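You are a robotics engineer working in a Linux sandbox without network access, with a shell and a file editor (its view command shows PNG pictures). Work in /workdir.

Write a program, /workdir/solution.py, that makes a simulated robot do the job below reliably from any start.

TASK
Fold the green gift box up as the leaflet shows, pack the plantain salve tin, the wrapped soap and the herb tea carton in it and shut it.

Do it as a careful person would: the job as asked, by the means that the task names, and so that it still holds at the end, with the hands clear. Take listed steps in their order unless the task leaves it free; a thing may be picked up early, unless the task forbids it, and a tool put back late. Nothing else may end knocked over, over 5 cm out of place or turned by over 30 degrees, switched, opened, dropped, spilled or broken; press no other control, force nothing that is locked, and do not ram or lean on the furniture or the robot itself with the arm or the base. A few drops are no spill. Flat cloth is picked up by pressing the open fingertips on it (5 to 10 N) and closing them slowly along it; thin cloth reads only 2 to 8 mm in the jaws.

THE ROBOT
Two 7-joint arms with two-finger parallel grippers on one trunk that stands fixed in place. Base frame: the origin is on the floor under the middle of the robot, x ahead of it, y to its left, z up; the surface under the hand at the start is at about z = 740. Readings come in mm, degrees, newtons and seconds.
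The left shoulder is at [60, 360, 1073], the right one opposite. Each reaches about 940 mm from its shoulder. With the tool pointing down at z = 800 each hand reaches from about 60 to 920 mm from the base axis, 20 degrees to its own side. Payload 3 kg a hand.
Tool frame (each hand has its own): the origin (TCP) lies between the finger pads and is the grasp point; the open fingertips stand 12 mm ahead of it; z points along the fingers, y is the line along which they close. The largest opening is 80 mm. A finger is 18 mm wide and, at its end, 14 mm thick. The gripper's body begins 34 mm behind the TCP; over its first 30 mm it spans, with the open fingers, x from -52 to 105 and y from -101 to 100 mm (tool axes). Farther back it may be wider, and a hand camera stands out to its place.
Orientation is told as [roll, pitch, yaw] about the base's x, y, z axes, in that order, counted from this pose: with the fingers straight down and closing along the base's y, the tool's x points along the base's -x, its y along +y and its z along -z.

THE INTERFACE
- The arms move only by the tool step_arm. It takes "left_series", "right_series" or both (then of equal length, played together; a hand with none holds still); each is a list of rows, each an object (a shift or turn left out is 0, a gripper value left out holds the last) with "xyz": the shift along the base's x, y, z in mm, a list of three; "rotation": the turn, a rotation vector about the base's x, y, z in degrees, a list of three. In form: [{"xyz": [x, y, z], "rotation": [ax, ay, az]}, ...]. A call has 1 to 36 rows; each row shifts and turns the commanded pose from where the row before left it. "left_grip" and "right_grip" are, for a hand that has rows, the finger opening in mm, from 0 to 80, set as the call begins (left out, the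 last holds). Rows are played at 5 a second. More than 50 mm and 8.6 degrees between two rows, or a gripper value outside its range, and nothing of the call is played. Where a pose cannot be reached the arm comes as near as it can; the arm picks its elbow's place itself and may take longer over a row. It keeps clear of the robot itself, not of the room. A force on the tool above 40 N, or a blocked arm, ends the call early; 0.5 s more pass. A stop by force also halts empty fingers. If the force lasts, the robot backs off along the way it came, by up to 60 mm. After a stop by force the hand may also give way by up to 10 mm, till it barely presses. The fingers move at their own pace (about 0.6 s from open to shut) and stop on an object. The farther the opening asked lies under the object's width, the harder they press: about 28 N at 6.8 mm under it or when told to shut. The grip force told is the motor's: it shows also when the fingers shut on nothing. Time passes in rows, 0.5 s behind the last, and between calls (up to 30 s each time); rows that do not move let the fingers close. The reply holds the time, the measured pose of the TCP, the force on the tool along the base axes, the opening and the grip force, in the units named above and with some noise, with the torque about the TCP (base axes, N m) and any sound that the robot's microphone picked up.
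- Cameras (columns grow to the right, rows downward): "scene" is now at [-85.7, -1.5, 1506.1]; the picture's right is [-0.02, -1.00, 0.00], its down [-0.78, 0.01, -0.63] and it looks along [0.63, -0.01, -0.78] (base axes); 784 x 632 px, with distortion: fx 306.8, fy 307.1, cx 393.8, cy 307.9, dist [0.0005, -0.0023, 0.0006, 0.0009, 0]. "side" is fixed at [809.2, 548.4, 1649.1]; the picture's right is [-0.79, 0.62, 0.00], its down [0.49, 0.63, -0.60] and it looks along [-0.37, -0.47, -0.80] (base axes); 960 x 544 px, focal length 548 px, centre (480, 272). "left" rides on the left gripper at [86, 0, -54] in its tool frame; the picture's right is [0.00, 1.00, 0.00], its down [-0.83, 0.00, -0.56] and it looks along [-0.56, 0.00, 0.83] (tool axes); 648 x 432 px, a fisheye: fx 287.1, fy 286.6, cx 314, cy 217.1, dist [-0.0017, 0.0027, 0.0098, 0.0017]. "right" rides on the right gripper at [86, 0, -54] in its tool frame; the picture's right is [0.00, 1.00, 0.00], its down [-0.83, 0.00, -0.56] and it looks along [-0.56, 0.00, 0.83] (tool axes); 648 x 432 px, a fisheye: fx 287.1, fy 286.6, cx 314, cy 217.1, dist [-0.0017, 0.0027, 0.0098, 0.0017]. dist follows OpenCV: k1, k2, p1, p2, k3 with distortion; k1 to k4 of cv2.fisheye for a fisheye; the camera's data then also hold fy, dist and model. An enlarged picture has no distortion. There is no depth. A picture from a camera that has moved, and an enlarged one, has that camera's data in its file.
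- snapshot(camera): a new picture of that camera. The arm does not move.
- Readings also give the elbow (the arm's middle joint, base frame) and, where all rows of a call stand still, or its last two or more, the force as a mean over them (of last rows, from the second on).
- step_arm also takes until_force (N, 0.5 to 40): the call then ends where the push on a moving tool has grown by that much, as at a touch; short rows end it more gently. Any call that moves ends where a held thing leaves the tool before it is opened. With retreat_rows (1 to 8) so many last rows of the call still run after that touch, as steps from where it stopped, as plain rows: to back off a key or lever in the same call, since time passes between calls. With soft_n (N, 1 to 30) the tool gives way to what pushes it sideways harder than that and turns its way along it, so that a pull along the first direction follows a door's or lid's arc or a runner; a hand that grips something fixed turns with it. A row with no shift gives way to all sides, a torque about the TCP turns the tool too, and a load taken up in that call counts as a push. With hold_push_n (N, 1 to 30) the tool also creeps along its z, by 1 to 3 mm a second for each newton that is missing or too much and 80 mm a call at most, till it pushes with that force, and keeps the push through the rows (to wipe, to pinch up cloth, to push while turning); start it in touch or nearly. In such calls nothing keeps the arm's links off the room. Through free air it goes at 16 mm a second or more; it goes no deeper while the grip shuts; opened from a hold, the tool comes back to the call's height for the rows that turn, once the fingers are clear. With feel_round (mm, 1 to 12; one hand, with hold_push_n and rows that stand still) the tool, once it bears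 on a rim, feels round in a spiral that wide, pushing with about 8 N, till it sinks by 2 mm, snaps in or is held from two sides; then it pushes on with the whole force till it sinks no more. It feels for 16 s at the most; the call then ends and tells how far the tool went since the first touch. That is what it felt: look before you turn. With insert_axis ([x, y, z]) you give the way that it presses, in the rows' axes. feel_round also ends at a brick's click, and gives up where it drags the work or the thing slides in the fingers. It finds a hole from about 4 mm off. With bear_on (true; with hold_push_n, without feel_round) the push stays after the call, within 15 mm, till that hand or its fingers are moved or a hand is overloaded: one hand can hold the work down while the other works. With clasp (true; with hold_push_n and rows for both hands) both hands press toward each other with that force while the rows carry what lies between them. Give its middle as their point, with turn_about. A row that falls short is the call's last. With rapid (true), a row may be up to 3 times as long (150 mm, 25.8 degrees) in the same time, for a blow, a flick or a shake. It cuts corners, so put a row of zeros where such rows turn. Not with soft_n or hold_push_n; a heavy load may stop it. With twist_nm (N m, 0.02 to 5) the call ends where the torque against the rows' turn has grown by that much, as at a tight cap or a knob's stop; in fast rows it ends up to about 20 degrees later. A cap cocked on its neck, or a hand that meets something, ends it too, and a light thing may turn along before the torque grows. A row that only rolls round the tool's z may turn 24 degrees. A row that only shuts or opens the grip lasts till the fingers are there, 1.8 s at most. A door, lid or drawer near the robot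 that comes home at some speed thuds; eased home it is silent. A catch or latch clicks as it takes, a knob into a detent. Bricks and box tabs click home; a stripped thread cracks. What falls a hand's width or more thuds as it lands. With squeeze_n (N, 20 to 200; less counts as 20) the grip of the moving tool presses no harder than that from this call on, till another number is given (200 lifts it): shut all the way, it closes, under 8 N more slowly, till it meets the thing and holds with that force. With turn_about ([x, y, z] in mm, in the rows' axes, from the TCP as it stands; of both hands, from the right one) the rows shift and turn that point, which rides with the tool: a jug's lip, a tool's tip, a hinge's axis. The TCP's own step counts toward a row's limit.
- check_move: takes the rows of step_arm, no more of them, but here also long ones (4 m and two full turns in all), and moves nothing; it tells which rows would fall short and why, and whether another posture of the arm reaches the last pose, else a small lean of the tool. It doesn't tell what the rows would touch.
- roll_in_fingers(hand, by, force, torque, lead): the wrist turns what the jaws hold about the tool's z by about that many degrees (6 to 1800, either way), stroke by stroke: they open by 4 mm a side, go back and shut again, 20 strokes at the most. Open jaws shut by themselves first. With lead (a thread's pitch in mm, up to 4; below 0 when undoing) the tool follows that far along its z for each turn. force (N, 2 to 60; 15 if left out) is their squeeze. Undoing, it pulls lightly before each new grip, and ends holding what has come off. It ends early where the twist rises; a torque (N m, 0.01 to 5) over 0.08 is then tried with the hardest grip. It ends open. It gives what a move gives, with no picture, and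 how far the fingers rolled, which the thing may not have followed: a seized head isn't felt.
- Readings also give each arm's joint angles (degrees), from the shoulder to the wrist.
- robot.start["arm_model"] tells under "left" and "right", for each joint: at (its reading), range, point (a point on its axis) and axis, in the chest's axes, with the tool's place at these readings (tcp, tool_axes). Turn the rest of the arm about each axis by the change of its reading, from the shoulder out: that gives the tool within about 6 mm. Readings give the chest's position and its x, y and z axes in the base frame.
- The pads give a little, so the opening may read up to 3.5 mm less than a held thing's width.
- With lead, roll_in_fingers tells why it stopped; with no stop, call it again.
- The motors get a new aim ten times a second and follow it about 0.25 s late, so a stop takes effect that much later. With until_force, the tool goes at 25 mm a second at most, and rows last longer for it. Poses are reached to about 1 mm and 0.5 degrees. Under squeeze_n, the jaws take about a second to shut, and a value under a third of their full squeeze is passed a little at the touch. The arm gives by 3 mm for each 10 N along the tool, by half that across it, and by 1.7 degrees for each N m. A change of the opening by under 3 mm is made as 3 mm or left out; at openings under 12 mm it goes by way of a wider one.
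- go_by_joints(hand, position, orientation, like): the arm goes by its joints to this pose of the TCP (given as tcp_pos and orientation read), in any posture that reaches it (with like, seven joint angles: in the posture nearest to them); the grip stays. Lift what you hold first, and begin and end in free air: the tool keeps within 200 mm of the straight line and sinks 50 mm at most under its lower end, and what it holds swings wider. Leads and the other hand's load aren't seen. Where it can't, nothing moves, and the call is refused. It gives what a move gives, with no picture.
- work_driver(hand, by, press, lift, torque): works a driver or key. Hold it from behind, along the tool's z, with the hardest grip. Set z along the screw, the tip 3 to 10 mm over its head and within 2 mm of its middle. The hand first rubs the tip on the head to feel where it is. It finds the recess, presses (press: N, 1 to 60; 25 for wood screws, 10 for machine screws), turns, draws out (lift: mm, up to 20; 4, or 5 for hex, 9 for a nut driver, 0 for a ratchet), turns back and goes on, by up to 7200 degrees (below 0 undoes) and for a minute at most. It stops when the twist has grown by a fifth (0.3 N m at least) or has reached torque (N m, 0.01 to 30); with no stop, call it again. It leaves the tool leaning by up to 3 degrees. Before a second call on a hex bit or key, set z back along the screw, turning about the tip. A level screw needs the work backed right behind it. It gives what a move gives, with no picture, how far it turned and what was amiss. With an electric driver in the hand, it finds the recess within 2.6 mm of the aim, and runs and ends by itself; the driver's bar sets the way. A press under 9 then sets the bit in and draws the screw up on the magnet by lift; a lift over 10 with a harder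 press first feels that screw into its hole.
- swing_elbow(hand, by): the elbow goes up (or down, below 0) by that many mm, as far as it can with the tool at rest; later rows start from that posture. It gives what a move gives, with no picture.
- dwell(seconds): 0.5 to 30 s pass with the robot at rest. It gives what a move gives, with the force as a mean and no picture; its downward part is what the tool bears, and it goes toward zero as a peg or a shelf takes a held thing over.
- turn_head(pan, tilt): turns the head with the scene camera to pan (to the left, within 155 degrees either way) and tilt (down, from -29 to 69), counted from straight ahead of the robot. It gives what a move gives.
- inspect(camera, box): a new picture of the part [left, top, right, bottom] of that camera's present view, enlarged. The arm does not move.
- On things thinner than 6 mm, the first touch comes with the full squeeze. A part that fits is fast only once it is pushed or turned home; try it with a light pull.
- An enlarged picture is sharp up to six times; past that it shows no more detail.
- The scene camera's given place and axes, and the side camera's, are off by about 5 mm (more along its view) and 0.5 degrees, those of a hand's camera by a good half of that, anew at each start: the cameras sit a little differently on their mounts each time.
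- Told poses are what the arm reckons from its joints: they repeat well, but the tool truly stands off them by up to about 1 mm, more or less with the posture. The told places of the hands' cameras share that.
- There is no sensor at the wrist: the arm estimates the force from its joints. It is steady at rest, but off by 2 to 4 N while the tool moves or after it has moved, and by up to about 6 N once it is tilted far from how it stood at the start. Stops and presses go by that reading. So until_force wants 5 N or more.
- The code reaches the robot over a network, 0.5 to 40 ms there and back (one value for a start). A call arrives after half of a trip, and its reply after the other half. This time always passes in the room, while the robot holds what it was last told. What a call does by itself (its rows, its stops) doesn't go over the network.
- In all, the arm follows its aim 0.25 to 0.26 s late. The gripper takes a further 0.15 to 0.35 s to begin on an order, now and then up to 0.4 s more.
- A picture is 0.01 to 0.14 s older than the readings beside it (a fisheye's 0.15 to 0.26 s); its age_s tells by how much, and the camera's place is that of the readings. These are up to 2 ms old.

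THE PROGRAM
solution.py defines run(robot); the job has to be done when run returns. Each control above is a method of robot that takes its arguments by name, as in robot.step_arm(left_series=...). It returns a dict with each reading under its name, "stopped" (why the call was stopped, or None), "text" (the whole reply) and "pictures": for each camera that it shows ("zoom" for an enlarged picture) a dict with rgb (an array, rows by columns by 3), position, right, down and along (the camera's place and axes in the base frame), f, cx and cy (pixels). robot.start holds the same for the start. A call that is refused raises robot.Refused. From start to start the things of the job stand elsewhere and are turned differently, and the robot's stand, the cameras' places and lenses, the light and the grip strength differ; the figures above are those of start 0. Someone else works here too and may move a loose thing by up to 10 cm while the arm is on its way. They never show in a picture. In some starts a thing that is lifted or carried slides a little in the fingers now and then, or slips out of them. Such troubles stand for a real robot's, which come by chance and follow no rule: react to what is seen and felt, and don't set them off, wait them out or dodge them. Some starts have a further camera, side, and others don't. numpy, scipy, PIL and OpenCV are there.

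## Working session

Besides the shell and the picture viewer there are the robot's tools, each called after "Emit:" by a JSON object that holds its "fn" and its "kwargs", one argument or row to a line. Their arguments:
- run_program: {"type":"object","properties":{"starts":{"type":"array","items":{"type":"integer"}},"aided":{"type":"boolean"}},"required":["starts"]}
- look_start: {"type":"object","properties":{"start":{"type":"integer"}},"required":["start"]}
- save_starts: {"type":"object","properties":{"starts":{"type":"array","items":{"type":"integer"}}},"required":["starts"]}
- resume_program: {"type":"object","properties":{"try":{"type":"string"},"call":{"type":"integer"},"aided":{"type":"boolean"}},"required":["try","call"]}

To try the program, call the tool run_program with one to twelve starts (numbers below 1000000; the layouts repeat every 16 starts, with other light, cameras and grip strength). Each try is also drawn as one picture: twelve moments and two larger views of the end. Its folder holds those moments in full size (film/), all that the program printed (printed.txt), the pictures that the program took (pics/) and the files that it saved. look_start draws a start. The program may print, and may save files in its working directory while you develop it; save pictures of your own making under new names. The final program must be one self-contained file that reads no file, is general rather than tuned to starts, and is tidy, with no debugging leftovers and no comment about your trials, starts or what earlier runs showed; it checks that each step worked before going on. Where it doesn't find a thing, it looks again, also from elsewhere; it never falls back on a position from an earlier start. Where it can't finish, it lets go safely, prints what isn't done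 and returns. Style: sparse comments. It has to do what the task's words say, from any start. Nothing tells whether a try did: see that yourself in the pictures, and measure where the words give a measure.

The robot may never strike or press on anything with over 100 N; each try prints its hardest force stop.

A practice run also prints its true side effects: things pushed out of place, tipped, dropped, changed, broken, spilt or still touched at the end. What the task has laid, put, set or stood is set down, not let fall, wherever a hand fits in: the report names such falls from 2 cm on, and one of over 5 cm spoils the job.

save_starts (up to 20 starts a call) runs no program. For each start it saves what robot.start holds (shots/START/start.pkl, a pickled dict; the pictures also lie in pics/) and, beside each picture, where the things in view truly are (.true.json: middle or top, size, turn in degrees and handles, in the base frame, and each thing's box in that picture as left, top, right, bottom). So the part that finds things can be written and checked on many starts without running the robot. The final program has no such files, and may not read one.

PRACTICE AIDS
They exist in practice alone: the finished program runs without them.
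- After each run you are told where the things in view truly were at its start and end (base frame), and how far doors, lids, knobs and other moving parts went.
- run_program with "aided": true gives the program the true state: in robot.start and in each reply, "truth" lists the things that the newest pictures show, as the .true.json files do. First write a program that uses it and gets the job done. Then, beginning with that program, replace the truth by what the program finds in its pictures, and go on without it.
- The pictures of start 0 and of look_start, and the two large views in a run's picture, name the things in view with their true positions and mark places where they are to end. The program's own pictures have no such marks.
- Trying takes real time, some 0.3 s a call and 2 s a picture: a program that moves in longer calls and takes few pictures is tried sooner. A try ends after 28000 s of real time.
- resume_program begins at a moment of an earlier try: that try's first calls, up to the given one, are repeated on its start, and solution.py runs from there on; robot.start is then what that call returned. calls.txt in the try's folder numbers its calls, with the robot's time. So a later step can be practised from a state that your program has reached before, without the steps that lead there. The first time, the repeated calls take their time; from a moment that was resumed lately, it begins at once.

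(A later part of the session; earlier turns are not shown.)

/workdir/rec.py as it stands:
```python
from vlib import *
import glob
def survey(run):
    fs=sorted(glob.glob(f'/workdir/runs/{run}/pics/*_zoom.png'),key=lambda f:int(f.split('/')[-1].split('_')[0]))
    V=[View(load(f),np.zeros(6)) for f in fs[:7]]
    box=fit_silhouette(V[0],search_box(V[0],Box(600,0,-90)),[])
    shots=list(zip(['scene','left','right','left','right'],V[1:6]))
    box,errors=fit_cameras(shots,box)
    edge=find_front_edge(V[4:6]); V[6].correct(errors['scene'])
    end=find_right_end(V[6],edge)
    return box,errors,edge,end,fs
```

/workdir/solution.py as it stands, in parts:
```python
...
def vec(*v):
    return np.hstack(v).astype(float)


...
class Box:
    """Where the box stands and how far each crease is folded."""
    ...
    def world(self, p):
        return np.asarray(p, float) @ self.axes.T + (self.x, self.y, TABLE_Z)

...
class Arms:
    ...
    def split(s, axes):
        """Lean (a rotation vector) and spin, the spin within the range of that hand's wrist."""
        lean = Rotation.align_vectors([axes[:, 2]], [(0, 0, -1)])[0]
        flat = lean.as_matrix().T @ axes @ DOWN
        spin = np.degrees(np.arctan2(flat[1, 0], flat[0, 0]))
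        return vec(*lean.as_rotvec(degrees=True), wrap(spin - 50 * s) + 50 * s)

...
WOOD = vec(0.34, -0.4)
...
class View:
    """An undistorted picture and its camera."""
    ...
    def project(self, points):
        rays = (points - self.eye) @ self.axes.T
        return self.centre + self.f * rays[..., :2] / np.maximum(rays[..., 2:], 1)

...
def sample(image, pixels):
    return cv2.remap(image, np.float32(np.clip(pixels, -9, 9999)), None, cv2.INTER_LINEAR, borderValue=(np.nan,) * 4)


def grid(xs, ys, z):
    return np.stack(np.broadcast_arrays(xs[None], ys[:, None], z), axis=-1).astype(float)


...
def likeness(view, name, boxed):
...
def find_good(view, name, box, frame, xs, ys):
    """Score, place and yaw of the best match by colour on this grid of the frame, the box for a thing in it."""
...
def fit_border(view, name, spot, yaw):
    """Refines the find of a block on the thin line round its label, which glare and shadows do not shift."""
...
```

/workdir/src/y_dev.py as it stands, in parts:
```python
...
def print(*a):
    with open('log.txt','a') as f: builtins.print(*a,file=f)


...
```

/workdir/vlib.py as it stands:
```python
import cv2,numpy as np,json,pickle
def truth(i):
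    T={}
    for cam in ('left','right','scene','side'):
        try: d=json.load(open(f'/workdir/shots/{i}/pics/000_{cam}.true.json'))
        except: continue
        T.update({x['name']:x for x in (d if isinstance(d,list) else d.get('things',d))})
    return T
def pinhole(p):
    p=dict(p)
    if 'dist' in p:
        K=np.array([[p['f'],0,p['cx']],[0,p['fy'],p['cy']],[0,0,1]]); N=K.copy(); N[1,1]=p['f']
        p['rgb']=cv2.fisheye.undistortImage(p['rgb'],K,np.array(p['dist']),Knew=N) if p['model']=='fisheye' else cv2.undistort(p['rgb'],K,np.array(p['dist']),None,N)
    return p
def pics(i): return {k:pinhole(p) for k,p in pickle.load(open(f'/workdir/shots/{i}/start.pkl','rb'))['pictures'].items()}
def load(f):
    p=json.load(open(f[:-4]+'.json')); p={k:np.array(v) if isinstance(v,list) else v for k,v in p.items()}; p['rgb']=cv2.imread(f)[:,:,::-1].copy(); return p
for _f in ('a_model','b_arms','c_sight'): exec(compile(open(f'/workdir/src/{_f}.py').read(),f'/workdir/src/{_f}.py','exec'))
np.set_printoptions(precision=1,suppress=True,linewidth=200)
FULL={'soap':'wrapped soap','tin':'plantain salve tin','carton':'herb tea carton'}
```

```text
truly, at the end (base frame, mm): green gift box middle [573.0, -7.0, 742.0], turned -95.0 degrees; plantain salve tin middle [569.0, -6.0, 752.0], turned -96.0 degrees; green gift box inside top [577.0, -7.0, 743.0], turned -95.0 degrees; wrapped soap middle [578.0, 45.0, 752.0], turned -7.0 degrees; herb tea carton middle [570.0, -54.0, 753.0], turned 178.0 degrees; green gift box right wall top middle [566.0, -96.0, 798.0], turned to 93.7 degrees (shut 90.0, open 0.0); green gift box right front ear middle [536.0, -94.0, 769.0], turned to 89.4 degrees (shut 90.0, open 0.0); green gift box right outer wall middle [565.0, -100.0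, 770.0], turned to 89.5 degrees (shut 90.0, open 0.0); green gift box left wall top middle [580.0, 83.0, 798.0], turned to 94.9 degrees (shut 90.0, open 0.0); green gift box right inner wall middle [566.0, -93.0, 770.0], turned to 85.6 degrees (shut 90.0, open 0.0); green gift box right lid wing middle [567.0, -87.0, 776.0], turned to 94.0 degrees (shut 90.0, open 0.0); green gift box left front ear middle [551.0, 86.0, 769.0], turned to 89.4 degrees (shut 90.0, open 0.0); green gift box right back ear middle [594.0, -99.0, 768.0], turned to 89.5 degrees (shut 90.0, open 0.0); green gift box left outer wall middle [581.0, 87.0, 770.0], turned to 89.5 degrees (shut 90.0, open 0.0); green gift box left inner wall middle [580.0, 80.0, 770.0], turned to 84.7 degrees (shut 90.0, open 0.0); green gift box left lid wing middle [580.0, 73.0, 776.0], turned to 94.6 degrees (shut 90.0, open 0.0)
truly, parts that move: green gift box right inner wall turns from 90 (shut) to 0 (open) degrees: 0 at the start, -0.1 to 110.1 on the way, 85.6 at the end; green gift box right wall top turns from 90 (shut) to 0 (open) degrees: 0 at the start, -0.1 to 95 on the way, 93.7 at the end; green gift box right outer wall turns from 90 (shut) to 0 (open) degrees: -0 at the start, -0 to 90.5 on the way, 89.5 at the end; green gift box right front ear turns from 90 (shut) to 0 (open) degrees: -0 at the start, -8.8 to 132.9 on the way, 89.4 at the end; green gift box right back ear turns from 90 (shut) to 0 (open) degrees: 0 at the start, -24.8 to 136 on the way, 89.5 at the end; green gift box front wall turns from 90 (shut) to 0 (open) degrees: -0 at the start, -0 to 139 on the way, 89.1 at the end; green gift box right lid wing turns from 90 (shut) to 0 (open) degrees: 0 at the start, 0 to 157.9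 on the way, 94 at the end; green gift box back wall turns from 90 (shut) to 0 (open) degrees: -0 at the start, -0 to 146.7 on the way, 91.3 at the end
The box is folded, packed and shut.

start 1071: the program ran to its end; ended at 948 s after 540 calls; force stops 0; side effects: none; picture: runs/109_start1071/film.png
truly, at the start (base frame, mm): green gift box middle [611.0, -10.0, 741.0], turned -89.0 degrees; plantain salve tin middle [721.0, 208.0, 749.0], turned -94.0 degrees; green gift box inside top [615.0, -10.0, 743.0], turned -89.0 degrees; wrapped soap middle [591.0, 286.0, 749.0], turned 25.0 degrees; herb tea carton middle [736.0, -393.0, 749.0], turned -177.0 degrees; green gift box left inner wall middle [607.0, 175.0, 741.0], turned to 0.0 degrees (shut 90.0, open 0.0); green gift box left wall top middle [608.0, 143.0, 741.0], turned to 0.0 degrees (shut 90.0, open 0.0); green gift box left outer wall middle [608.0, 112.0, 741.0], turned to -0.0 degrees (shut 90.0, open 0.0); green gift box left front ear middle [529.0, 101.0, 741.0], turned to -0.0 degrees (shut 90.0, open 0.0); green gift box left back ear middle [688.0, 104.0, 741.0], turned to 0.0 degrees (shut 90.0, open 0.0); green gift box right inner wall middle [615.0, -196.0, 741.0], turned to 0.0 degrees (shut 90.0, open 0.0); green gift box right wall top middle [614.0, -164.0, 741.0], turned to 0.0 degrees (shut 90.0, open 0.0); green gift box left lid wing middle [770.0, 95.0, 741.0], turned to 0.0 degrees (shut 90.0, open 0.0); green gift box right front ear middle [534.0, -125.0, 741.0], turned to -0.0 degrees (shut 90.0, open 0.0); green gift box right outer wall middle [613.0, -132.0, 741.0], turned to -0.0 degrees (shut 90.0, open 0.0); green gift box front wall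 middle [530.0, -12.0, 741.0], turned to -0.0 degrees (shut 90.0, open 0.0)
truly, at the end (base frame, mm): green gift box middle [587.0, -2.0, 742.0], turned -96.0 degrees; plantain salve tin middle [584.0, -2.0, 752.0], turned -98.0 degrees; green gift box inside top [591.0, -2.0, 743.0], turned -96.0 degrees; wrapped soap middle [593.0, 49.0, 752.0], turned -7.0 degrees; herb tea carton middle [585.0, -52.0, 753.0], turned 177.0 degrees; green gift box right wall top middle [578.0, -92.0, 798.0], turned to 93.7 degrees (shut 90.0, open 0.0); green gift box left wall top middle [596.0, 88.0, 798.0], turned to 94.9 degrees (shut 90.0, open 0.0); green gift box right front ear middle [548.0, -89.0, 769.0], turned to 89.4 degrees (shut 90.0, open 0.0); green gift box right outer wall middle [578.0, -95.0, 770.0], turned to 89.5 degrees (shut 90.0, open 0.0); green gift box left front ear middle [566.0, 91.0, 769.0], turned to 89.4 degrees (shut 90.0, open 0.0); green gift box right inner wall middle [578.0, -88.0, 770.0], turned to 85.6 degrees (shut 90.0, open 0.0); green gift box right lid wing middle [580.0, -84.0, 775.0], turned to 89.8 degrees (shut 90.0, open 0.0); green gift box left outer wall middle [596.0, 91.0, 770.0], turned to 89.5 degrees (shut 90.0, open 0.0); green gift box right back ear middle [607.0, -95.0, 768.0], turned to 89.5 degrees (shut 90.0, open 0.0); green gift box left inner wall middle [595.0, 84.0, 770.0], turned to 84.7 degrees (shut 90.0, open 0.0); green gift box left lid wing middle [595.0, 77.0, 776.0], turned to 96.0 degrees (shut 90.0, open 0.0)
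truly, parts that move: green gift box left inner wall turns from 90 (shut) to 0 (open) degrees: 0 at the start, 0 to 107.2 on the way, 84.7 at the end; green gift box left wall top turns from 90 (shut) to 0 (open) degrees: 0 at the start, 0 to 99.4 on the way, 94.9 at the end; green gift box left outer wall turns from 90 (shut) to 0 (open) degrees: -0 at the start, -0.3 to 90.4 on the way, 89.5 at the end; green gift box left front ear turns from 90 (shut) to 0 (open) degrees: -0 at the start, -11.5 to 134.7 on the way, 89.4 at the end; green gift box left back ear turns from 90 (shut) to 0 (open) degrees: 0 at the start, -23.9 to 134.4 on the way, 89.5 at the end; green gift box right inner wall turns from 90 (shut) to 0 (open) degrees: 0 at the start, -0.1 to 111.4 on the way, 85.6 at the end; green gift box right wall top turns from 90 (shut) to 0 (open) degrees: 0 at the start, -0.1 to 95 on the way, 93.7 at the end; green gift box left lid wing turns from 90 (shut) to 0 (open) degrees: 0 at the start, 0 to 161.2 on the way, 96 at the end
The box is folded, packed and shut.

start 1011: the program ran to its end; ended at 1058 s after 590 calls; force stops 2, the hardest at 40 N; side effects: none; picture: runs/109_start1011/film.png
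truly, at the start (base frame, mm): green gift box middle [644.0, 37.0, 741.0], turned 161.0 degrees; plantain salve tin middle [717.0, 247.0, 749.0], turned -151.0 degrees; green gift box inside top [643.0, 34.0, 743.0], turned 161.0 degrees; wrapped soap middle [510.0, 221.0, 749.0], turned 127.0 degrees; herb tea carton middle [749.0, -297.0, 749.0], turned 168.0 degrees; green gift box right front ear middle [564.0, 150.0, 741.0], turned to -0.0 degrees (shut 90.0, open 0.0); green gift box tuck flap middle [567.0, -186.0, 741.0], turned to -0.0 degrees (shut 90.0, open 0.0); green gift box lid middle [592.0, -114.0, 741.0], turned to -0.0 degrees (shut 90.0, open 0.0); green gift box front wall middle [671.0, 114.0, 741.0], turned to 0.0 degrees (shut 90.0, open 0.0); green gift box left lid wing middle [688.0, -148.0, 741.0], turned to 0.0 degrees (shut 90.0, open 0.0); green gift box right lid wing middle [494.0, -81.0, 741.0], turned to 0.0 degrees (shut 90.0, open 0.0); green gift box back wall middle [618.0, -39.0, 741.0], turned to -0.0 degrees (shut 90.0, open 0.0); green gift box right wall top middle [499.0, 88.0, 741.0], turned to 0.0 degrees (shut 90.0, open 0.0); green gift box right inner wall middle [470.0, 98.0, 741.0], turned to 0.0 degrees (shut 90.0, open 0.0); green gift box right outer wall middle [529.0, 78.0, 741.0], turned to -0.0 degrees (shut 90.0, open 0.0); green gift box left back ear middle [725.0, -75.0, 741.0], turned to 0.0 degrees (shut 90.0, open 0.0)
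truly, at the end (base frame, mm): green gift box middle [513.0, -2.0, 742.0], turned -91.0 degrees; plantain salve tin middle [510.0, -2.0, 752.0], turned -152.0 degrees; green gift box inside top [517.0, -2.0, 743.0], turned -91.0 degrees; wrapped soap middle [515.0, 46.0, 752.0], turned 177.0 degrees; herb tea carton middle [515.0, -51.0, 753.0], turned -178.0 degrees; green gift box right wall top middle [512.0, -93.0, 798.0], turned to 93.8 degrees (shut 90.0, open 0.0); green gift box left wall top middle [514.0, 88.0, 798.0], turned to 94.9 degrees (shut 90.0, open 0.0); green gift box right outer wall middle [512.0, -96.0, 770.0], turned to 89.5 degrees (shut 90.0, open 0.0); green gift box right front ear middle [482.0, -92.0, 769.0], turned to 89.4 degrees (shut 90.0, open 0.0); green gift box left outer wall middle [514.0, 91.0, 770.0], turned to 89.6 degrees (shut 90.0, open 0.0); green gift box left front ear middle [484.0, 88.0, 769.0], turned to 89.4 degrees (shut 90.0, open 0.0); green gift box right inner wall middle [512.0, -89.0, 770.0], turned to 85.5 degrees (shut 90.0, open 0.0); green gift box right back ear middle [541.0, -93.0, 768.0], turned to 89.5 degrees (shut 90.0, open 0.0); green gift box right lid wing middle [513.0, -83.0, 776.0], turned to 94.7 degrees (shut 90.0, open 0.0); green gift box left inner wall middle [514.0, 84.0, 770.0], turned to 84.9 degrees (shut 90.0, open 0.0); green gift box left back ear middle [543.0, 87.0, 768.0], turned to 89.5 degrees (shut 90.0, open 0.0)
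truly, parts that move: green gift box right front ear turns from 90 (shut) to 0 (open) degrees: -0 at the start, -12 to 132.9 on the way, 89.4 at the end; green gift box tuck flap turns from 90 (shut) to 0 (open) degrees: -0 at the start, -0 to 110.9 on the way, 88.3 at the end; green gift box lid turns from 90 (shut) to 0 (open) degrees: -0 at the start, -0 to 91.3 on the way, 91.3 at the end; green gift box front wall turns from 90 (shut) to 0 (open) degrees: 0 at the start, 0 to 140.5 on the way, 89.1 at the end; green gift box left lid wing turns from 90 (shut) to 0 (open) degrees: 0 at the start, 0 to 164.1 on the way, 97.8 at the end; green gift box right lid wing turns from 90 (shut) to 0 (open) degrees: 0 at the start, 0 to 164.2 on the way, 94.7 at the end; green gift box back wall turns from 90 (shut) to 0 (open) degrees: -0 at the start, -0 to 148.2 on the way, 91.3 at the end; green gift box right wall top turns from 90 (shut) to 0 (open) degrees: 0 at the start, -0.1 to 95.1 on the way, 93.8 at the end
The box is folded, packed and shut.

start 1020: the program ran to its end; ended at 147 s after 144 calls; force stops 0; side effects: none; picture: runs/109_start1020/film.png
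truly, at the start (base frame, mm): green gift box middle [707.0, -9.0, 741.0], turned 63.0 degrees; plantain salve tin middle [510.0, 262.0, 749.0], turned -156.0 degrees; green gift box inside top [703.0, -7.0, 743.0], turned 63.0 degrees; wrapped soap middle [648.0, 229.0, 749.0], turned -41.0 degrees; herb tea carton middle [570.0, -288.0, 749.0], turned 111.0 degrees; green gift box right lid wing middle [611.0, 156.0, 741.0], turned to 0.0 degrees (shut 90.0, open 0.0); green gift box left inner wall middle [622.0, -174.0, 741.0], turned to 0.0 degrees (shut 90.0, open 0.0); green gift box left wall top middle [636.0, -146.0, 741.0], turned to 0.0 degrees (shut 90.0, open 0.0); green gift box right back ear middle [688.0, 128.0, 741.0], turned to 0.0 degrees (shut 90.0, open 0.0); green gift box left outer wall middle [651.0, -117.0, 741.0], turned to -0.0 degrees (shut 90.0, open 0.0); green gift box left front ear middle [726.0, -146.0, 741.0], turned to -0.0 degrees (shut 90.0, open 0.0); green gift box tuck flap middle [497.0, 99.0, 741.0], turned to -0.0 degrees (shut 90.0, open 0.0); green gift box lid middle [564.0, 65.0, 741.0], turned to -0.0 degrees (shut 90.0, open 0.0); green gift box left back ear middle [584.0, -73.0, 741.0], turned to 0.0 degrees (shut 90.0, open 0.0); green gift box back wall middle [634.0, 28.0, 741.0], turned to -0.0 degrees (shut 90.0, open 0.0); green gift box right wall top middle [777.0, 128.0, 741.0], turned to 0.0 degrees (shut 90.0, open 0.0)
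truly, at the end (base frame, mm): green gift box middle [707.0, -9.0, 741.0], turned 63.0 degrees; plantain salve tin middle [510.0, 262.0, 749.0], turned -156.0 degrees; green gift box inside top [703.0, -7.0, 743.0], turned 63.0 degrees; wrapped soap middle [648.0, 229.0, 749.0], turned -41.0 degrees; herb tea carton middle [570.0, -288.0, 749.0], turned 111.0 degrees; green gift box left inner wall middle [622.0, -174.0, 741.0], turned to 0.0 degrees (shut 90.0, open 0.0); green gift box right lid wing middle [611.0, 156.0, 741.0], turned to 0.0 degrees (shut 90.0, open 0.0); green gift box left wall top middle [636.0, -146.0, 741.0], turned to 0.0 degrees (shut 90.0, open 0.0); green gift box tuck flap middle [497.0, 99.0, 741.0], turned to -0.0 degrees (shut 90.0, open 0.0); green gift box left outer wall middle [651.0, -117.0, 741.0], turned to -0.0 degrees (shut 90.0, open 0.0); green gift box right back ear middle [688.0, 128.0, 741.0], turned to 0.0 degrees (shut 90.0, open 0.0); green gift box left back ear middle [584.0, -73.0, 741.0], turned to 0.0 degrees (shut 90.0, open 0.0); green gift box lid middle [564.0, 65.0, 741.0], turned to -0.0 degrees (shut 90.0, open 0.0); green gift box left front ear middle [726.0, -146.0, 741.0], turned to -0.0 degrees (shut 90.0, open 0.0)
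truly, parts that move: green gift box right lid wing turns from 90 (shut) to 0 (open) degrees: 0 at the start, 0 to 0 on the way, 0 at the end; green gift box left inner wall turns from 90 (shut) to 0 (open) degrees: 0 at the start, 0 to 0 on the way, 0 at the end; green gift box left wall top turns from 90 (shut) to 0 (open) degrees: 0 at the start, 0 to 0 on the way, 0 at the end; green gift box right back ear turns from 90 (shut) to 0 (open) degrees: 0 at the start, 0 to 0 on the way, 0 at the end; green gift box left outer wall turns from 90 (shut) to 0 (open) degrees: -0 at the start, -0 to -0 on the way, -0 at the end; green gift box left front ear turns from 90 (shut) to 0 (open) degrees: -0 at the start, -0 to -0 on the way, -0 at the end; green gift box tuck flap turns from 90 (shut) to 0 (open) degrees: -0 at the start, -0 to -0 on the way, -0 at the end; green gift box lid turns from 90 (shut) to 0 (open) degrees: -0 at the start, -0 to -0 on the way, -0 at the end
front_wall: the carton is not to be seen
front_wall: the carton is not to be seen
front_wall: the carton is not to be seen
front_wall: the carton is not to be seen
Stopped: front_wall does not leave the card folded. Not done: fold the box up, pack the goods, shut the lid

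start 1032: the program ran to its end; ended at 949 s after 529 calls; force stops 1, the hardest at 40 N; side effects: none; picture: runs/109_start1032/film.png
truly, at the start (base frame, mm): green gift box middle [576.0, -23.0, 741.0], turned -99.0 degrees; plantain salve tin middle [526.0, 216.0, 749.0], turned -160.0 degrees; green gift box inside top [580.0, -24.0, 743.0], turned -99.0 degrees; wrapped soap middle [716.0, 296.0, 749.0], turned -158.0 degrees; herb tea carton middle [737.0, -326.0, 749.0], turned 3.0 degrees; green gift box right inner wall middle [546.0, -206.0, 741.0], turned to 0.0 degrees (shut 90.0, open 0.0); green gift box right wall top middle [551.0, -175.0, 741.0], turned to 0.0 degrees (shut 90.0, open 0.0); green gift box right outer wall middle [556.0, -143.0, 741.0], turned to -0.0 degrees (shut 90.0, open 0.0); green gift box right back ear middle [636.0, -147.0, 741.0], turned to 0.0 degrees (shut 90.0, open 0.0); green gift box right front ear middle [479.0, -121.0, 741.0], turned to -0.0 degrees (shut 90.0, open 0.0); green gift box left front ear middle [516.0, 101.0, 741.0], turned to -0.0 degrees (shut 90.0, open 0.0); green gift box left inner wall middle [606.0, 160.0, 741.0], turned to 0.0 degrees (shut 90.0, open 0.0); green gift box left wall top middle [601.0, 129.0, 741.0], turned to 0.0 degrees (shut 90.0, open 0.0); green gift box left outer wall middle [596.0, 97.0, 741.0], turned to -0.0 degrees (shut 90.0, open 0.0); green gift box right lid wing middle [718.0, -151.0, 741.0], turned to 0.0 degrees (shut 90.0, open 0.0); green gift box back wall middle [656.0, -36.0, 741.0], turned to -0.0 degrees (shut 90.0, open 0.0)
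truly, at the end (base frame, mm): green gift box middle [500.0, -3.0, 742.0], turned -95.0 degrees; plantain salve tin middle [498.0, -2.0, 752.0], turned -163.0 degrees; green gift box inside top [504.0, -3.0, 743.0], turned -95.0 degrees; wrapped soap middle [505.0, 48.0, 752.0], turned 172.0 degrees; herb tea carton middle [500.0, -54.0, 753.0], turned -2.0 degrees; green gift box right wall top middle [492.0, -93.0, 798.0], turned to 93.8 degrees (shut 90.0, open 0.0); green gift box left wall top middle [507.0, 87.0, 798.0], turned to 94.8 degrees (shut 90.0, open 0.0); green gift box right outer wall middle [491.0, -96.0, 770.0], turned to 89.5 degrees (shut 90.0, open 0.0); green gift box right back ear middle [521.0, -95.0, 768.0], turned to 89.5 degrees (shut 90.0, open 0.0); green gift box left outer wall middle [508.0, 90.0, 770.0], turned to 89.5 degrees (shut 90.0, open 0.0); green gift box left front ear middle [478.0, 89.0, 769.0], turned to 89.4 degrees (shut 90.0, open 0.0); green gift box right inner wall middle [492.0, -89.0, 770.0], turned to 85.4 degrees (shut 90.0, open 0.0); green gift box right front ear middle [462.0, -90.0, 769.0], turned to 89.4 degrees (shut 90.0, open 0.0); green gift box right lid wing middle [493.0, -83.0, 776.0], turned to 95.1 degrees (shut 90.0, open 0.0); green gift box left inner wall middle [507.0, 83.0, 770.0], turned to 84.6 degrees (shut 90.0, open 0.0); green gift box left lid wing middle [507.0, 77.0, 776.0], turned to 95.1 degrees (shut 90.0, open 0.0)
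truly, parts that move: green gift box right inner wall turns from 90 (shut) to 0 (open) degrees: 0 at the start, -0.1 to 111.7 on the way, 85.4 at the end; green gift box right wall top turns from 90 (shut) to 0 (open) degrees: 0 at the start, -0.1 to 95 on the way, 93.8 at the end; green gift box right outer wall turns from 90 (shut) to 0 (open) degrees: -0 at the start, -0.1 to 90.5 on the way, 89.5 at the end; green gift box right back ear turns from 90 (shut) to 0 (open) degrees: 0 at the start, -26.7 to 137 on the way, 89.5 at the end; green gift box right front ear turns from 90 (shut) to 0 (open) degrees: -0 at the start, -12.9 to 132.9 on the way, 89.4 at the end; green gift box left front ear turns from 90 (shut) to 0 (open) degrees: -0 at the start, -12.9 to 133 on the way, 89.4 at the end; green gift box left inner wall turns from 90 (shut) to 0 (open) degrees: 0 at the start, 0 to 110.2 on the way, 84.6 at the end; green gift box left wall top turns from 90 (shut) to 0 (open) degrees: 0 at the start, -0.1 to 99 on the way, 94.8 at the end
The box is folded, packed and shut.

start 1065: the program ran to its end; ended at 969 s after 530 calls; force stops 0; side effects: none; picture: runs/109_start1065/film.png
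truly, at the start (base frame, mm): green gift box middle [599.0, 170.0, 741.0], turned -137.0 degrees; plantain salve tin middle [524.0, 409.0, 749.0], turned -115.0 degrees; green gift box inside top [601.0, 167.0, 743.0], turned -137.0 degrees; wrapped soap middle [744.0, 419.0, 749.0], turned 59.0 degrees; herb tea carton middle [588.0, -175.0, 749.0], turned -167.0 degrees; green gift box right inner wall middle [463.0, 44.0, 741.0], turned to 0.0 degrees (shut 90.0, open 0.0); green gift box front wall middle [544.0, 229.0, 741.0], turned to 0.0 degrees (shut 90.0, open 0.0); green gift box right wall top middle [486.0, 65.0, 741.0], turned to 0.0 degrees (shut 90.0, open 0.0); green gift box right back ear middle [570.0, 35.0, 741.0], turned to 0.0 degrees (shut 90.0, open 0.0); green gift box left front ear middle [627.0, 305.0, 741.0], turned to -0.0 degrees (shut 90.0, open 0.0); green gift box right lid wing middle [633.0, -18.0, 741.0], turned to 0.0 degrees (shut 90.0, open 0.0); green gift box right outer wall middle [509.0, 87.0, 741.0], turned to -0.0 degrees (shut 90.0, open 0.0); green gift box right front ear middle [462.0, 151.0, 741.0], turned to -0.0 degrees (shut 90.0, open 0.0); green gift box left outer wall middle [688.0, 253.0, 741.0], turned to -0.0 degrees (shut 90.0, open 0.0); green gift box left wall top middle [711.0, 275.0, 741.0], turned to 0.0 degrees (shut 90.0, open 0.0); green gift box left inner wall middle [734.0, 296.0, 741.0], turned to 0.0 degrees (shut 90.0, open 0.0)
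truly, at the end (base frame, mm): green gift box middle [533.0, 54.0, 742.0], turned -88.0 degrees; plantain salve tin middle [532.0, 55.0, 752.0], turned -116.0 degrees; green gift box inside top [537.0, 54.0, 743.0], turned -88.0 degrees; wrapped soap middle [534.0, 104.0, 752.0], turned -1.0 degrees; herb tea carton middle [537.0, 4.0, 757.0], turned -175.0 degrees; green gift box left wall top middle [529.0, 144.0, 798.0], turned to 94.9 degrees (shut 90.0, open 0.0); green gift box left outer wall middle [529.0, 147.0, 770.0], turned to 89.6 degrees (shut 90.0, open 0.0); green gift box left front ear middle [499.0, 143.0, 769.0], turned to 89.4 degrees (shut 90.0, open 0.0); green gift box left inner wall middle [529.0, 140.0, 770.0], turned to 84.9 degrees (shut 90.0, open 0.0); green gift box left lid wing middle [530.0, 134.0, 776.0], turned to 95.5 degrees (shut 90.0, open 0.0); green gift box left back ear middle [558.0, 145.0, 768.0], turned to 89.5 degrees (shut 90.0, open 0.0); green gift box lid middle [533.0, 54.0, 796.0], turned to 91.3 degrees (shut 90.0, open 0.0); green gift box front wall middle [480.0, 52.0, 770.0], turned to 89.1 degrees (shut 90.0, open 0.0); green gift box tuck flap middle [483.0, 52.0, 769.0], turned to 88.3 degrees (shut 90.0, open 0.0); green gift box right wall top middle [537.0, -36.0, 798.0], turned to 93.9 degrees (shut 90.0, open 0.0); green gift box back wall middle [585.0, 56.0, 770.0], turned to 91.3 degrees (shut 90.0, open 0.0)
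truly, parts that move: green gift box right inner wall turns from 90 (shut) to 0 (open) degrees: 0 at the start, 0 to 110.2 on the way, 85.3 at the end; green gift box front wall turns from 90 (shut) to 0 (open) degrees: 0 at the start, 0 to 141.3 on the way, 89.1 at the end; green gift box right wall top turns from 90 (shut) to 0 (open) degrees: 0 at the start, -0.1 to 95 on the way, 93.9 at the end; green gift box right back ear turns from 90 (shut) to 0 (open) degrees: 0 at the start, -23.5 to 138.4 on the way, 89.5 at the end; green gift box left front ear turns from 90 (shut) to 0 (open) degrees: -0 at the start, -13.7 to 132.5 on the way, 89.4 at the end; green gift box right lid wing turns from 90 (shut) to 0 (open) degrees: 0 at the start, 0 to 157.3 on the way, 93.7 at the end; green gift box right outer wall turns from 90 (shut) to 0 (open) degrees: -0 at the start, -0 to 90.4 on the way, 89.6 at the end; green gift box right front ear turns from 90 (shut) to 0 (open) degrees: -0 at the start, -13.7 to 132.5 on the way, 89.5 at the end
The box is folded, packed and shut.

start 1099: the program ran to its end; ended at 1034 s after 567 calls; force stops 2, the hardest at 40 N; side effects: none; picture: runs/109_start1099/film.png
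truly, at the start (base frame, mm): green gift box middle [458.0, -167.0, 741.0], turned 46.0 degrees; plantain salve tin middle [545.0, 318.0, 749.0], turned 81.0 degrees; green gift box inside top [455.0, -164.0, 743.0], turned 46.0 degrees; wrapped soap middle [504.0, 183.0, 749.0], turned -126.0 degrees; herb tea carton middle [500.0, -400.0, 749.0], turned 24.0 degrees; green gift box front wall middle [515.0, -223.0, 741.0], turned to -0.0 degrees (shut 90.0, open 0.0); green gift box left front ear middle [436.0, -303.0, 741.0], turned to -0.0 degrees (shut 90.0, open 0.0); green gift box right front ear middle [593.0, -142.0, 741.0], turned to -0.0 degrees (shut 90.0, open 0.0); green gift box left outer wall middle [372.0, -254.0, 741.0], turned to -0.0 degrees (shut 90.0, open 0.0); green gift box left wall top middle [350.0, -277.0, 741.0], turned to 0.0 degrees (shut 90.0, open 0.0); green gift box right outer wall middle [543.0, -80.0, 741.0], turned to -0.0 degrees (shut 90.0, open 0.0); green gift box right inner wall middle [587.0, -34.0, 741.0], turned to 0.0 degrees (shut 90.0, open 0.0); green gift box back wall middle [400.0, -110.0, 741.0], turned to -0.0 degrees (shut 90.0, open 0.0); green gift box left inner wall middle [328.0, -299.0, 741.0], turned to 0.0 degrees (shut 90.0, open 0.0); green gift box right wall top middle [565.0, -57.0, 741.0], turned to 0.0 degrees (shut 90.0, open 0.0); green gift box left back ear middle [322.0, -192.0, 741.0], turned to 0.0 degrees (shut 90.0, open 0.0)
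truly, at the end (base frame, mm): green gift box middle [446.0, -8.0, 741.0], turned -96.0 degrees; plantain salve tin middle [443.0, -8.0, 752.0], turned 79.0 degrees; green gift box inside top [450.0, -9.0, 743.0], turned -96.0 degrees; wrapped soap middle [454.0, 43.0, 752.0], turned 171.0 degrees; herb tea carton middle [444.0, -56.0, 752.0], turned -3.0 degrees; green gift box right wall top middle [438.0, -98.0, 798.0], turned to 93.8 degrees (shut 90.0, open 0.0); green gift box left wall top middle [455.0, 82.0, 798.0], turned to 94.7 degrees (shut 90.0, open 0.0); green gift box right back ear middle [466.0, -101.0, 768.0], turned to 89.5 degrees (shut 90.0, open 0.0); green gift box right outer wall middle [437.0, -101.0, 770.0], turned to 89.5 degrees (shut 90.0, open 0.0); green gift box right inner wall middle [438.0, -94.0, 770.0], turned to 85.5 degrees (shut 90.0, open 0.0); green gift box right lid wing middle [439.0, -88.0, 776.0], turned to 94.6 degrees (shut 90.0, open 0.0); green gift box right front ear middle [408.0, -95.0, 769.0], turned to 89.4 degrees (shut 90.0, open 0.0); green gift box left outer wall middle [455.0, 85.0, 770.0], turned to 89.5 degrees (shut 90.0, open 0.0); green gift box left front ear middle [425.0, 84.0, 769.0], turned to 89.4 degrees (shut 90.0, open 0.0); green gift box left back ear middle [484.0, 79.0, 768.0], turned to 89.5 degrees (shut 90.0, open 0.0); green gift box left inner wall middle [455.0, 78.0, 770.0], turned to 84.6 degrees (shut 90.0, open 0.0)
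truly, parts that move: green gift box front wall turns from 90 (shut) to 0 (open) degrees: -0 at the start, -0 to 142.3 on the way, 89.1 at the end; green gift box left front ear turns from 90 (shut) to 0 (open) degrees: -0 at the start, -16.7 to 132.2 on the way, 89.4 at the end; green gift box right front ear turns from 90 (shut) to 0 (open) degrees: -0 at the start, -16.7 to 132.3 on the way, 89.4 at the end; green gift box left outer wall turns from 90 (shut) to 0 (open) degrees: -0 at the start, -0.1 to 90.4 on the way, 89.5 at the end; green gift box left wall top turns from 90 (shut) to 0 (open) degrees: 0 at the start, -0.1 to 99.2 on the way, 94.7 at the end; green gift box right outer wall turns from 90 (shut) to 0 (open) degrees: -0 at the start, -0 to 90.4 on the way, 89.5 at the end; green gift box right inner wall turns from 90 (shut) to 0 (open) degrees: 0 at the start, -0.1 to 112.1 on the way, 85.5 at the end; green gift box back wall turns from 90 (shut) to 0 (open) degrees: -0 at the start, -0 to 146.9 on the way, 91.3 at the end
set_aside: a move was cut short: stopped in row 6 (left hand): the held thing left the tool; the commanded pose is now the measured one
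The box is folded, packed and shut.

start 1046: the program ran to its end; ended at 1024 s after 578 calls; force stops 2, the hardest at 40 N; side effects: none; picture: runs/109_start1046/film.png
truly, at the start (base frame, mm): green gift box middle [555.0, -118.0, 741.0], turned -67.0 degrees; plantain salve tin middle [521.0, 139.0, 749.0], turned -34.0 degrees; green gift box inside top [559.0, -116.0, 743.0], turned -67.0 degrees; wrapped soap middle [707.0, 159.0, 749.0], turned 163.0 degrees; herb tea carton middle [736.0, -339.0, 749.0], turned 8.0 degrees; green gift box right front ear middle [526.0, -253.0, 741.0], turned to -0.0 degrees (shut 90.0, open 0.0); green gift box front wall middle [481.0, -150.0, 741.0], turned to -0.0 degrees (shut 90.0, open 0.0); green gift box right outer wall middle [603.0, -230.0, 741.0], turned to -0.0 degrees (shut 90.0, open 0.0); green gift box right wall top middle [616.0, -259.0, 741.0], turned to 0.0 degrees (shut 90.0, open 0.0); green gift box right inner wall middle [628.0, -288.0, 741.0], turned to 0.0 degrees (shut 90.0, open 0.0); green gift box left back ear middle [584.0, 17.0, 741.0], turned to 0.0 degrees (shut 90.0, open 0.0); green gift box left inner wall middle [482.0, 52.0, 741.0], turned to 0.0 degrees (shut 90.0, open 0.0); green gift box right back ear middle [673.0, -190.0, 741.0], turned to 0.0 degrees (shut 90.0, open 0.0); green gift box left lid wing middle [663.0, 40.0, 741.0], turned to 0.0 degrees (shut 90.0, open 0.0); green gift box left wall top middle [495.0, 24.0, 741.0], turned to 0.0 degrees (shut 90.0, open 0.0); green gift box back wall middle [630.0, -86.0, 741.0], turned to -0.0 degrees (shut 90.0, open 0.0)
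truly, at the end (base frame, mm): green gift box middle [505.0, 0.0, 742.0], turned -89.0 degrees; plantain salve tin middle [503.0, 1.0, 752.0], turned -35.0 degrees; green gift box inside top [509.0, 1.0, 743.0], turned -89.0 degrees; wrapped soap middle [506.0, 50.0, 752.0], turned 178.0 degrees; herb tea carton middle [508.0, -49.0, 753.0], turned 3.0 degrees; green gift box left wall top middle [504.0, 91.0, 798.0], turned to 94.9 degrees (shut 90.0, open 0.0); green gift box right wall top middle [506.0, -90.0, 798.0], turned to 94.8 degrees (shut 90.0, open 0.0); green gift box left outer wall middle [504.0, 94.0, 770.0], turned to 89.6 degrees (shut 90.0, open 0.0); green gift box right outer wall middle [506.0, -93.0, 770.0], turned to 89.6 degrees (shut 90.0, open 0.0); green gift box right front ear middle [476.0, -90.0, 769.0], turned to 89.4 degrees (shut 90.0, open 0.0); green gift box left front ear middle [474.0, 90.0, 769.0], turned to 89.4 degrees (shut 90.0, open 0.0); green gift box left inner wall middle [504.0, 87.0, 770.0], turned to 85.2 degrees (shut 90.0, open 0.0); green gift box right inner wall middle [506.0, -86.0, 770.0], turned to 85.0 degrees (shut 90.0, open 0.0); green gift box left back ear middle [533.0, 91.0, 768.0], turned to 89.5 degrees (shut 90.0, open 0.0); green gift box left lid wing middle [505.0, 80.0, 776.0], turned to 95.6 degrees (shut 90.0, open 0.0); green gift box right back ear middle [535.0, -89.0, 768.0], turned to 89.5 degrees (shut 90.0, open 0.0)
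truly, parts that move: green gift box right front ear turns from 90 (shut) to 0 (open) degrees: -0 at the start, -8.8 to 133.6 on the way, 89.4 at the end; green gift box front wall turns from 90 (shut) to 0 (open) degrees: -0 at the start, -0 to 139 on the way, 89.2 at the end; green gift box right outer wall turns from 90 (shut) to 0 (open) degrees: -0 at the start, -0 to 90.5 on the way, 89.6 at the end; green gift box right wall top turns from 90 (shut) to 0 (open) degrees: 0 at the start, 0 to 95.1 on the way, 94.8 at the end; green gift box right inner wall turns from 90 (shut) to 0 (open) degrees: 0 at the start, 0 to 111.2 on the way, 85 at the end; green gift box left back ear turns from 90 (shut) to 0 (open) degrees: 0 at the start, -27.8 to 133.3 on the way, 89.5 at the end; green gift box left inner wall turns from 90 (shut) to 0 (open) degrees: 0 at the start, 0 to 106.8 on the way, 85.2 at the end; green gift box right back ear turns from 90 (shut) to 0 (open) degrees: 0 at the start, -27.8 to 134.5 on the way, 89.5 at the end
The box is folded, packed and shut.

start 1052: the program ran to its end; ended at 1018 s after 557 calls; force stops 1, the hardest at 40 N; side effects: none; picture: runs/109_start1052/film.png
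truly, at the start (base frame, mm): green gift box middle [707.0, -9.0, 741.0], turned 63.0 degrees; plantain salve tin middle [510.0, 262.0, 749.0], turned -156.0 degrees; green gift box inside top [703.0, -7.0, 743.0], turned 63.0 degrees; wrapped soap middle [648.0, 229.0, 749.0], turned -41.0 degrees; herb tea carton middle [570.0, -288.0, 749.0], turned 111.0 degrees; green gift box left inner wall middle [622.0, -174.0, 741.0], turned to 0.0 degrees (shut 90.0, open 0.0); green gift box left wall top middle [636.0, -146.0, 741.0], turned to 0.0 degrees (shut 90.0, open 0.0); green gift box left front ear middle [726.0, -146.0, 741.0], turned to -0.0 degrees (shut 90.0, open 0.0); green gift box left outer wall middle [651.0, -117.0, 741.0], turned to -0.0 degrees (shut 90.0, open 0.0); green gift box right lid wing middle [611.0, 156.0, 741.0], turned to 0.0 degrees (shut 90.0, open 0.0); green gift box right back ear middle [688.0, 128.0, 741.0], turned to 0.0 degrees (shut 90.0, open 0.0); green gift box left back ear middle [584.0, -73.0, 741.0], turned to 0.0 degrees (shut 90.0, open 0.0); green gift box lid middle [564.0, 65.0, 741.0], turned to -0.0 degrees (shut 90.0, open 0.0); green gift box tuck flap middle [497.0, 99.0, 741.0], turned to -0.0 degrees (shut 90.0, open 0.0); green gift box right inner wall middle [791.0, 156.0, 741.0], turned to 0.0 degrees (shut 90.0, open 0.0); green gift box right wall top middle [777.0, 128.0, 741.0], turned to 0.0 degrees (shut 90.0, open 0.0)
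truly, at the end (base frame, mm): green gift box middle [526.0, 4.0, 742.0], turned -88.0 degrees; plantain salve tin middle [523.0, 4.0, 752.0], turned -158.0 degrees; green gift box inside top [530.0, 5.0, 743.0], turned -88.0 degrees; wrapped soap middle [524.0, 55.0, 752.0], turned -1.0 degrees; herb tea carton middle [531.0, -44.0, 753.0], turned 4.0 degrees; green gift box left wall top middle [523.0, 95.0, 798.0], turned to 94.9 degrees (shut 90.0, open 0.0); green gift box right wall top middle [529.0, -86.0, 798.0], turned to 93.8 degrees (shut 90.0, open 0.0); green gift box left outer wall middle [523.0, 98.0, 770.0], turned to 89.6 degrees (shut 90.0, open 0.0); green gift box left front ear middle [493.0, 94.0, 769.0], turned to 89.4 degrees (shut 90.0, open 0.0); green gift box left inner wall middle [523.0, 91.0, 770.0], turned to 85.1 degrees (shut 90.0, open 0.0); green gift box left back ear middle [552.0, 96.0, 768.0], turned to 89.5 degrees (shut 90.0, open 0.0); green gift box left lid wing middle [524.0, 84.0, 776.0], turned to 95.5 degrees (shut 90.0, open 0.0); green gift box right outer wall middle [529.0, -89.0, 770.0], turned to 89.5 degrees (shut 90.0, open 0.0); green gift box right front ear middle [499.0, -87.0, 769.0], turned to 89.4 degrees (shut 90.0, open 0.0); green gift box right inner wall middle [529.0, -82.0, 770.0], turned to 85.5 degrees (shut 90.0, open 0.0); green gift box right lid wing middle [529.0, -76.0, 776.0], turned to 92.8 degrees (shut 90.0, open 0.0)
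truly, parts that move: green gift box left inner wall turns from 90 (shut) to 0 (open) degrees: 0 at the start, 0 to 108.9 on the way, 85.1 at the end; green gift box left wall top turns from 90 (shut) to 0 (open) degrees: 0 at the start, 0 to 99.3 on the way, 94.9 at the end; green gift box left front ear turns from 90 (shut) to 0 (open) degrees: -0 at the start, -17.4 to 132.5 on the way, 89.4 at the end; green gift box left outer wall turns from 90 (shut) to 0 (open) degrees: -0 at the start, -0.8 to 90.4 on the way, 89.6 at the end; green gift box right lid wing turns from 90 (shut) to 0 (open) degrees: 0 at the start, 0 to 158.6 on the way, 92.8 at the end; green gift box right back ear turns from 90 (shut) to 0 (open) degrees: 0 at the start, -26.5 to 138.9 on the way, 89.5 at the end; green gift box left back ear turns from 90 (shut) to 0 (open) degrees: 0 at the start, -26.5 to 141.2 on the way, 89.5 at the end; green gift box lid turns from 90 (shut) to 0 (open) degrees: -0 at the start, -0 to 91.3 on the way, 91.3 at the end
The box is folded, packed and shut.

start 1033: the program ran to its end; ended at 944 s after 522 calls; force stops 1, the hardest at 40 N; side effects: none; picture: runs/109_start1033/film.png
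truly, at the start (base frame, mm): green gift box middle [599.0, 170.0, 741.0], turned -137.0 degrees; plantain salve tin middle [524.0, 409.0, 749.0], turned -115.0 degrees; green gift box inside top [601.0, 167.0, 743.0], turned -137.0 degrees; wrapped soap middle [744.0, 420.0, 749.0], turned 59.0 degrees; herb tea carton middle [588.0, -175.0, 749.0], turned -167.0 degrees; green gift box right back ear middle [570.0, 35.0, 741.0], turned to 0.0 degrees (shut 90.0, open 0.0); green gift box right lid wing middle [633.0, -18.0, 741.0], turned to 0.0 degrees (shut 90.0, open 0.0); green gift box right wall top middle [486.0, 65.0, 741.0], turned to 0.0 degrees (shut 90.0, open 0.0); green gift box right inner wall middle [463.0, 44.0, 741.0], turned to 0.0 degrees (shut 90.0, open 0.0); green gift box right outer wall middle [509.0, 87.0, 741.0], turned to -0.0 degrees (shut 90.0, open 0.0); green gift box lid middle [708.0, 53.0, 741.0], turned to -0.0 degrees (shut 90.0, open 0.0); green gift box back wall middle [654.0, 111.0, 741.0], turned to -0.0 degrees (shut 90.0, open 0.0); green gift box tuck flap middle [760.0, -3.0, 741.0], turned to -0.0 degrees (shut 90.0, open 0.0); green gift box right front ear middle [462.0, 151.0, 741.0], turned to -0.0 degrees (shut 90.0, open 0.0); green gift box front wall middle [544.0, 229.0, 741.0], turned to 0.0 degrees (shut 90.0, open 0.0); green gift box left lid wing middle [783.0, 122.0, 741.0], turned to 0.0 degrees (shut 90.0, open 0.0)
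truly, at the end (base frame, mm): green gift box middle [520.0, 57.0, 742.0], turned -88.0 degrees; plantain salve tin middle [516.0, 58.0, 752.0], turned -118.0 degrees; green gift box inside top [524.0, 57.0, 743.0], turned -88.0 degrees; wrapped soap middle [520.0, 106.0, 752.0], turned -1.0 degrees; herb tea carton middle [523.0, 6.0, 752.0], turned -176.0 degrees; green gift box left wall top middle [516.0, 147.0, 798.0], turned to 94.9 degrees (shut 90.0, open 0.0); green gift box left outer wall middle [516.0, 150.0, 770.0], turned to 89.6 degrees (shut 90.0, open 0.0); green gift box left front ear middle [487.0, 146.0, 769.0], turned to 89.4 degrees (shut 90.0, open 0.0); green gift box left inner wall middle [517.0, 144.0, 770.0], turned to 85.4 degrees (shut 90.0, open 0.0); green gift box left lid wing middle [518.0, 137.0, 776.0], turned to 95.7 degrees (shut 90.0, open 0.0); green gift box left back ear middle [545.0, 148.0, 768.0], turned to 89.5 degrees (shut 90.0, open 0.0); green gift box lid middle [520.0, 57.0, 796.0], turned to 91.3 degrees (shut 90.0, open 0.0); green gift box front wall middle [467.0, 55.0, 770.0], turned to 89.1 degrees (shut 90.0, open 0.0); green gift box tuck flap middle [470.0, 55.0, 769.0], turned to 88.3 degrees (shut 90.0, open 0.0); green gift box right wall top middle [523.0, -33.0, 798.0], turned to 94.2 degrees (shut 90.0, open 0.0); green gift box back wall middle [571.0, 59.0, 770.0], turned to 91.3 degrees (shut 90.0, open 0.0)
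truly, parts that move: green gift box right back ear turns from 90 (shut) to 0 (open) degrees: 0 at the start, -28.2 to 140.4 on the way, 89.5 at the end; green gift box right lid wing turns from 90 (shut) to 0 (open) degrees: 0 at the start, 0 to 160.5 on the way, 95.6 at the end; green gift box right wall top turns from 90 (shut) to 0 (open) degrees: 0 at the start, -0.1 to 95 on the way, 94.2 at the end; green gift box right inner wall turns from 90 (shut) to 0 (open) degrees: 0 at the start, -0.1 to 109.6 on the way, 85 at the end; green gift box right outer wall turns from 90 (shut) to 0 (open) degrees: -0 at the start, -0 to 90.4 on the way, 89.6 at the end; green gift box lid turns from 90 (shut) to 0 (open) degrees: -0 at the start, -0 to 91.3 on the way, 91.3 at the end; green gift box back wall turns from 90 (shut) to 0 (open) degrees: -0 at the start, -0 to 148.3 on the way, 91.3 at the end; green gift box tuck flap turns from 90 (shut) to 0 (open) degrees: -0 at the start, -0 to 109.5 on the way, 88.3 at the end
set_aside: the fingers do not get down beside the tin
The box is folded, packed and shut.
```

```bash
cd /workdir && cp solution.py keep/final_109.py && cp -r src keep/src_109 && cat > t1020.py <<'E'
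from rec import *
box,errors,edge,end,fs=survey('109_start1020')
T=vec(570,-288,758)
xs, ys = np.arange(-650, end + 30, 3.0), np.arange(-15, 520, 3.0)
ims=[]
for f in fs[8:18]:
    p=load(f); cam='scene' if p['position'][2]>1300 else 'left' if p['position'][1]>0 else 'right'
    v=View(p,errors[cam]); px=v.project(Box(*T[:2],-90).world(grid(np.arange(-80,80,.7),np.arange(80,-80,-.7),18)))
    c=sample(np.float32(p['rgb'][...,::-1]),px)
    if not np.isfinite(c[114,114]).all(): continue
    s,spot,yaw=find_good(v,'carton',box,edge,xs,ys); t=sample(v.tint,px)-WOOD
    print(f[-12:],cam,round(s,2),spot,'rgb',np.median(c[95:135,95:135,::-1],axis=(0,1)),'tint',np.median(t[95:135,95:135],axis=(0,1)).round(2).tolist(),'wood',np.nanmedian(c[:30,:,::-1],axis=(0,1)),np.nanmedian(t[:30],axis=(0,1)).round(2).tolist(), 'border %.2f'%fit_border(v,'carton',T,21)[0])
    l=sample(likeness(v,'carton',False),px); g=sample(np.float32(v.green>0),px)
    ims.append(np.uint8(np.nan_to_num(np.vstack([c,255*np.dstack([l,np.maximum(l,g),l])]))))
cv2.imwrite('v/t.png',np.hstack(ims[1:]))
E
python3 t1020.py; python3 - <<'E'
import cv2,glob,numpy as np
fs=sorted(glob.glob('/workdir/runs/109_start1065/pics/*_zoom.png'),key=lambda f:int(f.split('/')[-1].split('_')[0]))
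a=cv2.imread('/workdir/v/t.png'); b=cv2.imread(fs[-3])[200:480,260:560]; b=cv2.resize(b,(490,a.shape[0]))
cv2.imwrite('/workdir/v/t.png',np.hstack([a,b]))
E
```

```text
021_zoom.png scene 0.25 [ 583.2 -286.5  740. ] rgb [252.5 229.4 118.3] tint [-0.3, -0.22] wood [251.1 189.6 129.7] [-0.13, 0.08] border 0.09
022_zoom.png scene 0.25 [ 582.5 -286.5  740. ] rgb [252.4 229.7 118.2] tint [-0.3, -0.22] wood [251.4 189.7 129.7] [-0.13, 0.08] border 0.10
025_zoom.png scene 0.25 [ 581.7 -285.9  740. ] rgb [254.  235.7 122.6] tint [-0.34, -0.21] wood [252. 190. 130.] [-0.14, 0.06] border 0.59
037_zoom.png right 0.3 [ 582.1 -286.3  740. ] rgb [235.6 224.2 121.2] tint [-0.26, -0.26] wood [227.5 179.6 123.4] [-0.09, -0.01] border 0.35
042_zoom.png right 0.24 [ 573.8 -287.1  740. ] rgb [243.1 235.  134.6] tint [-0.25, -0.16] wood [227.5 181.  125.5] [-0.08, 0.04] border 0.74
```

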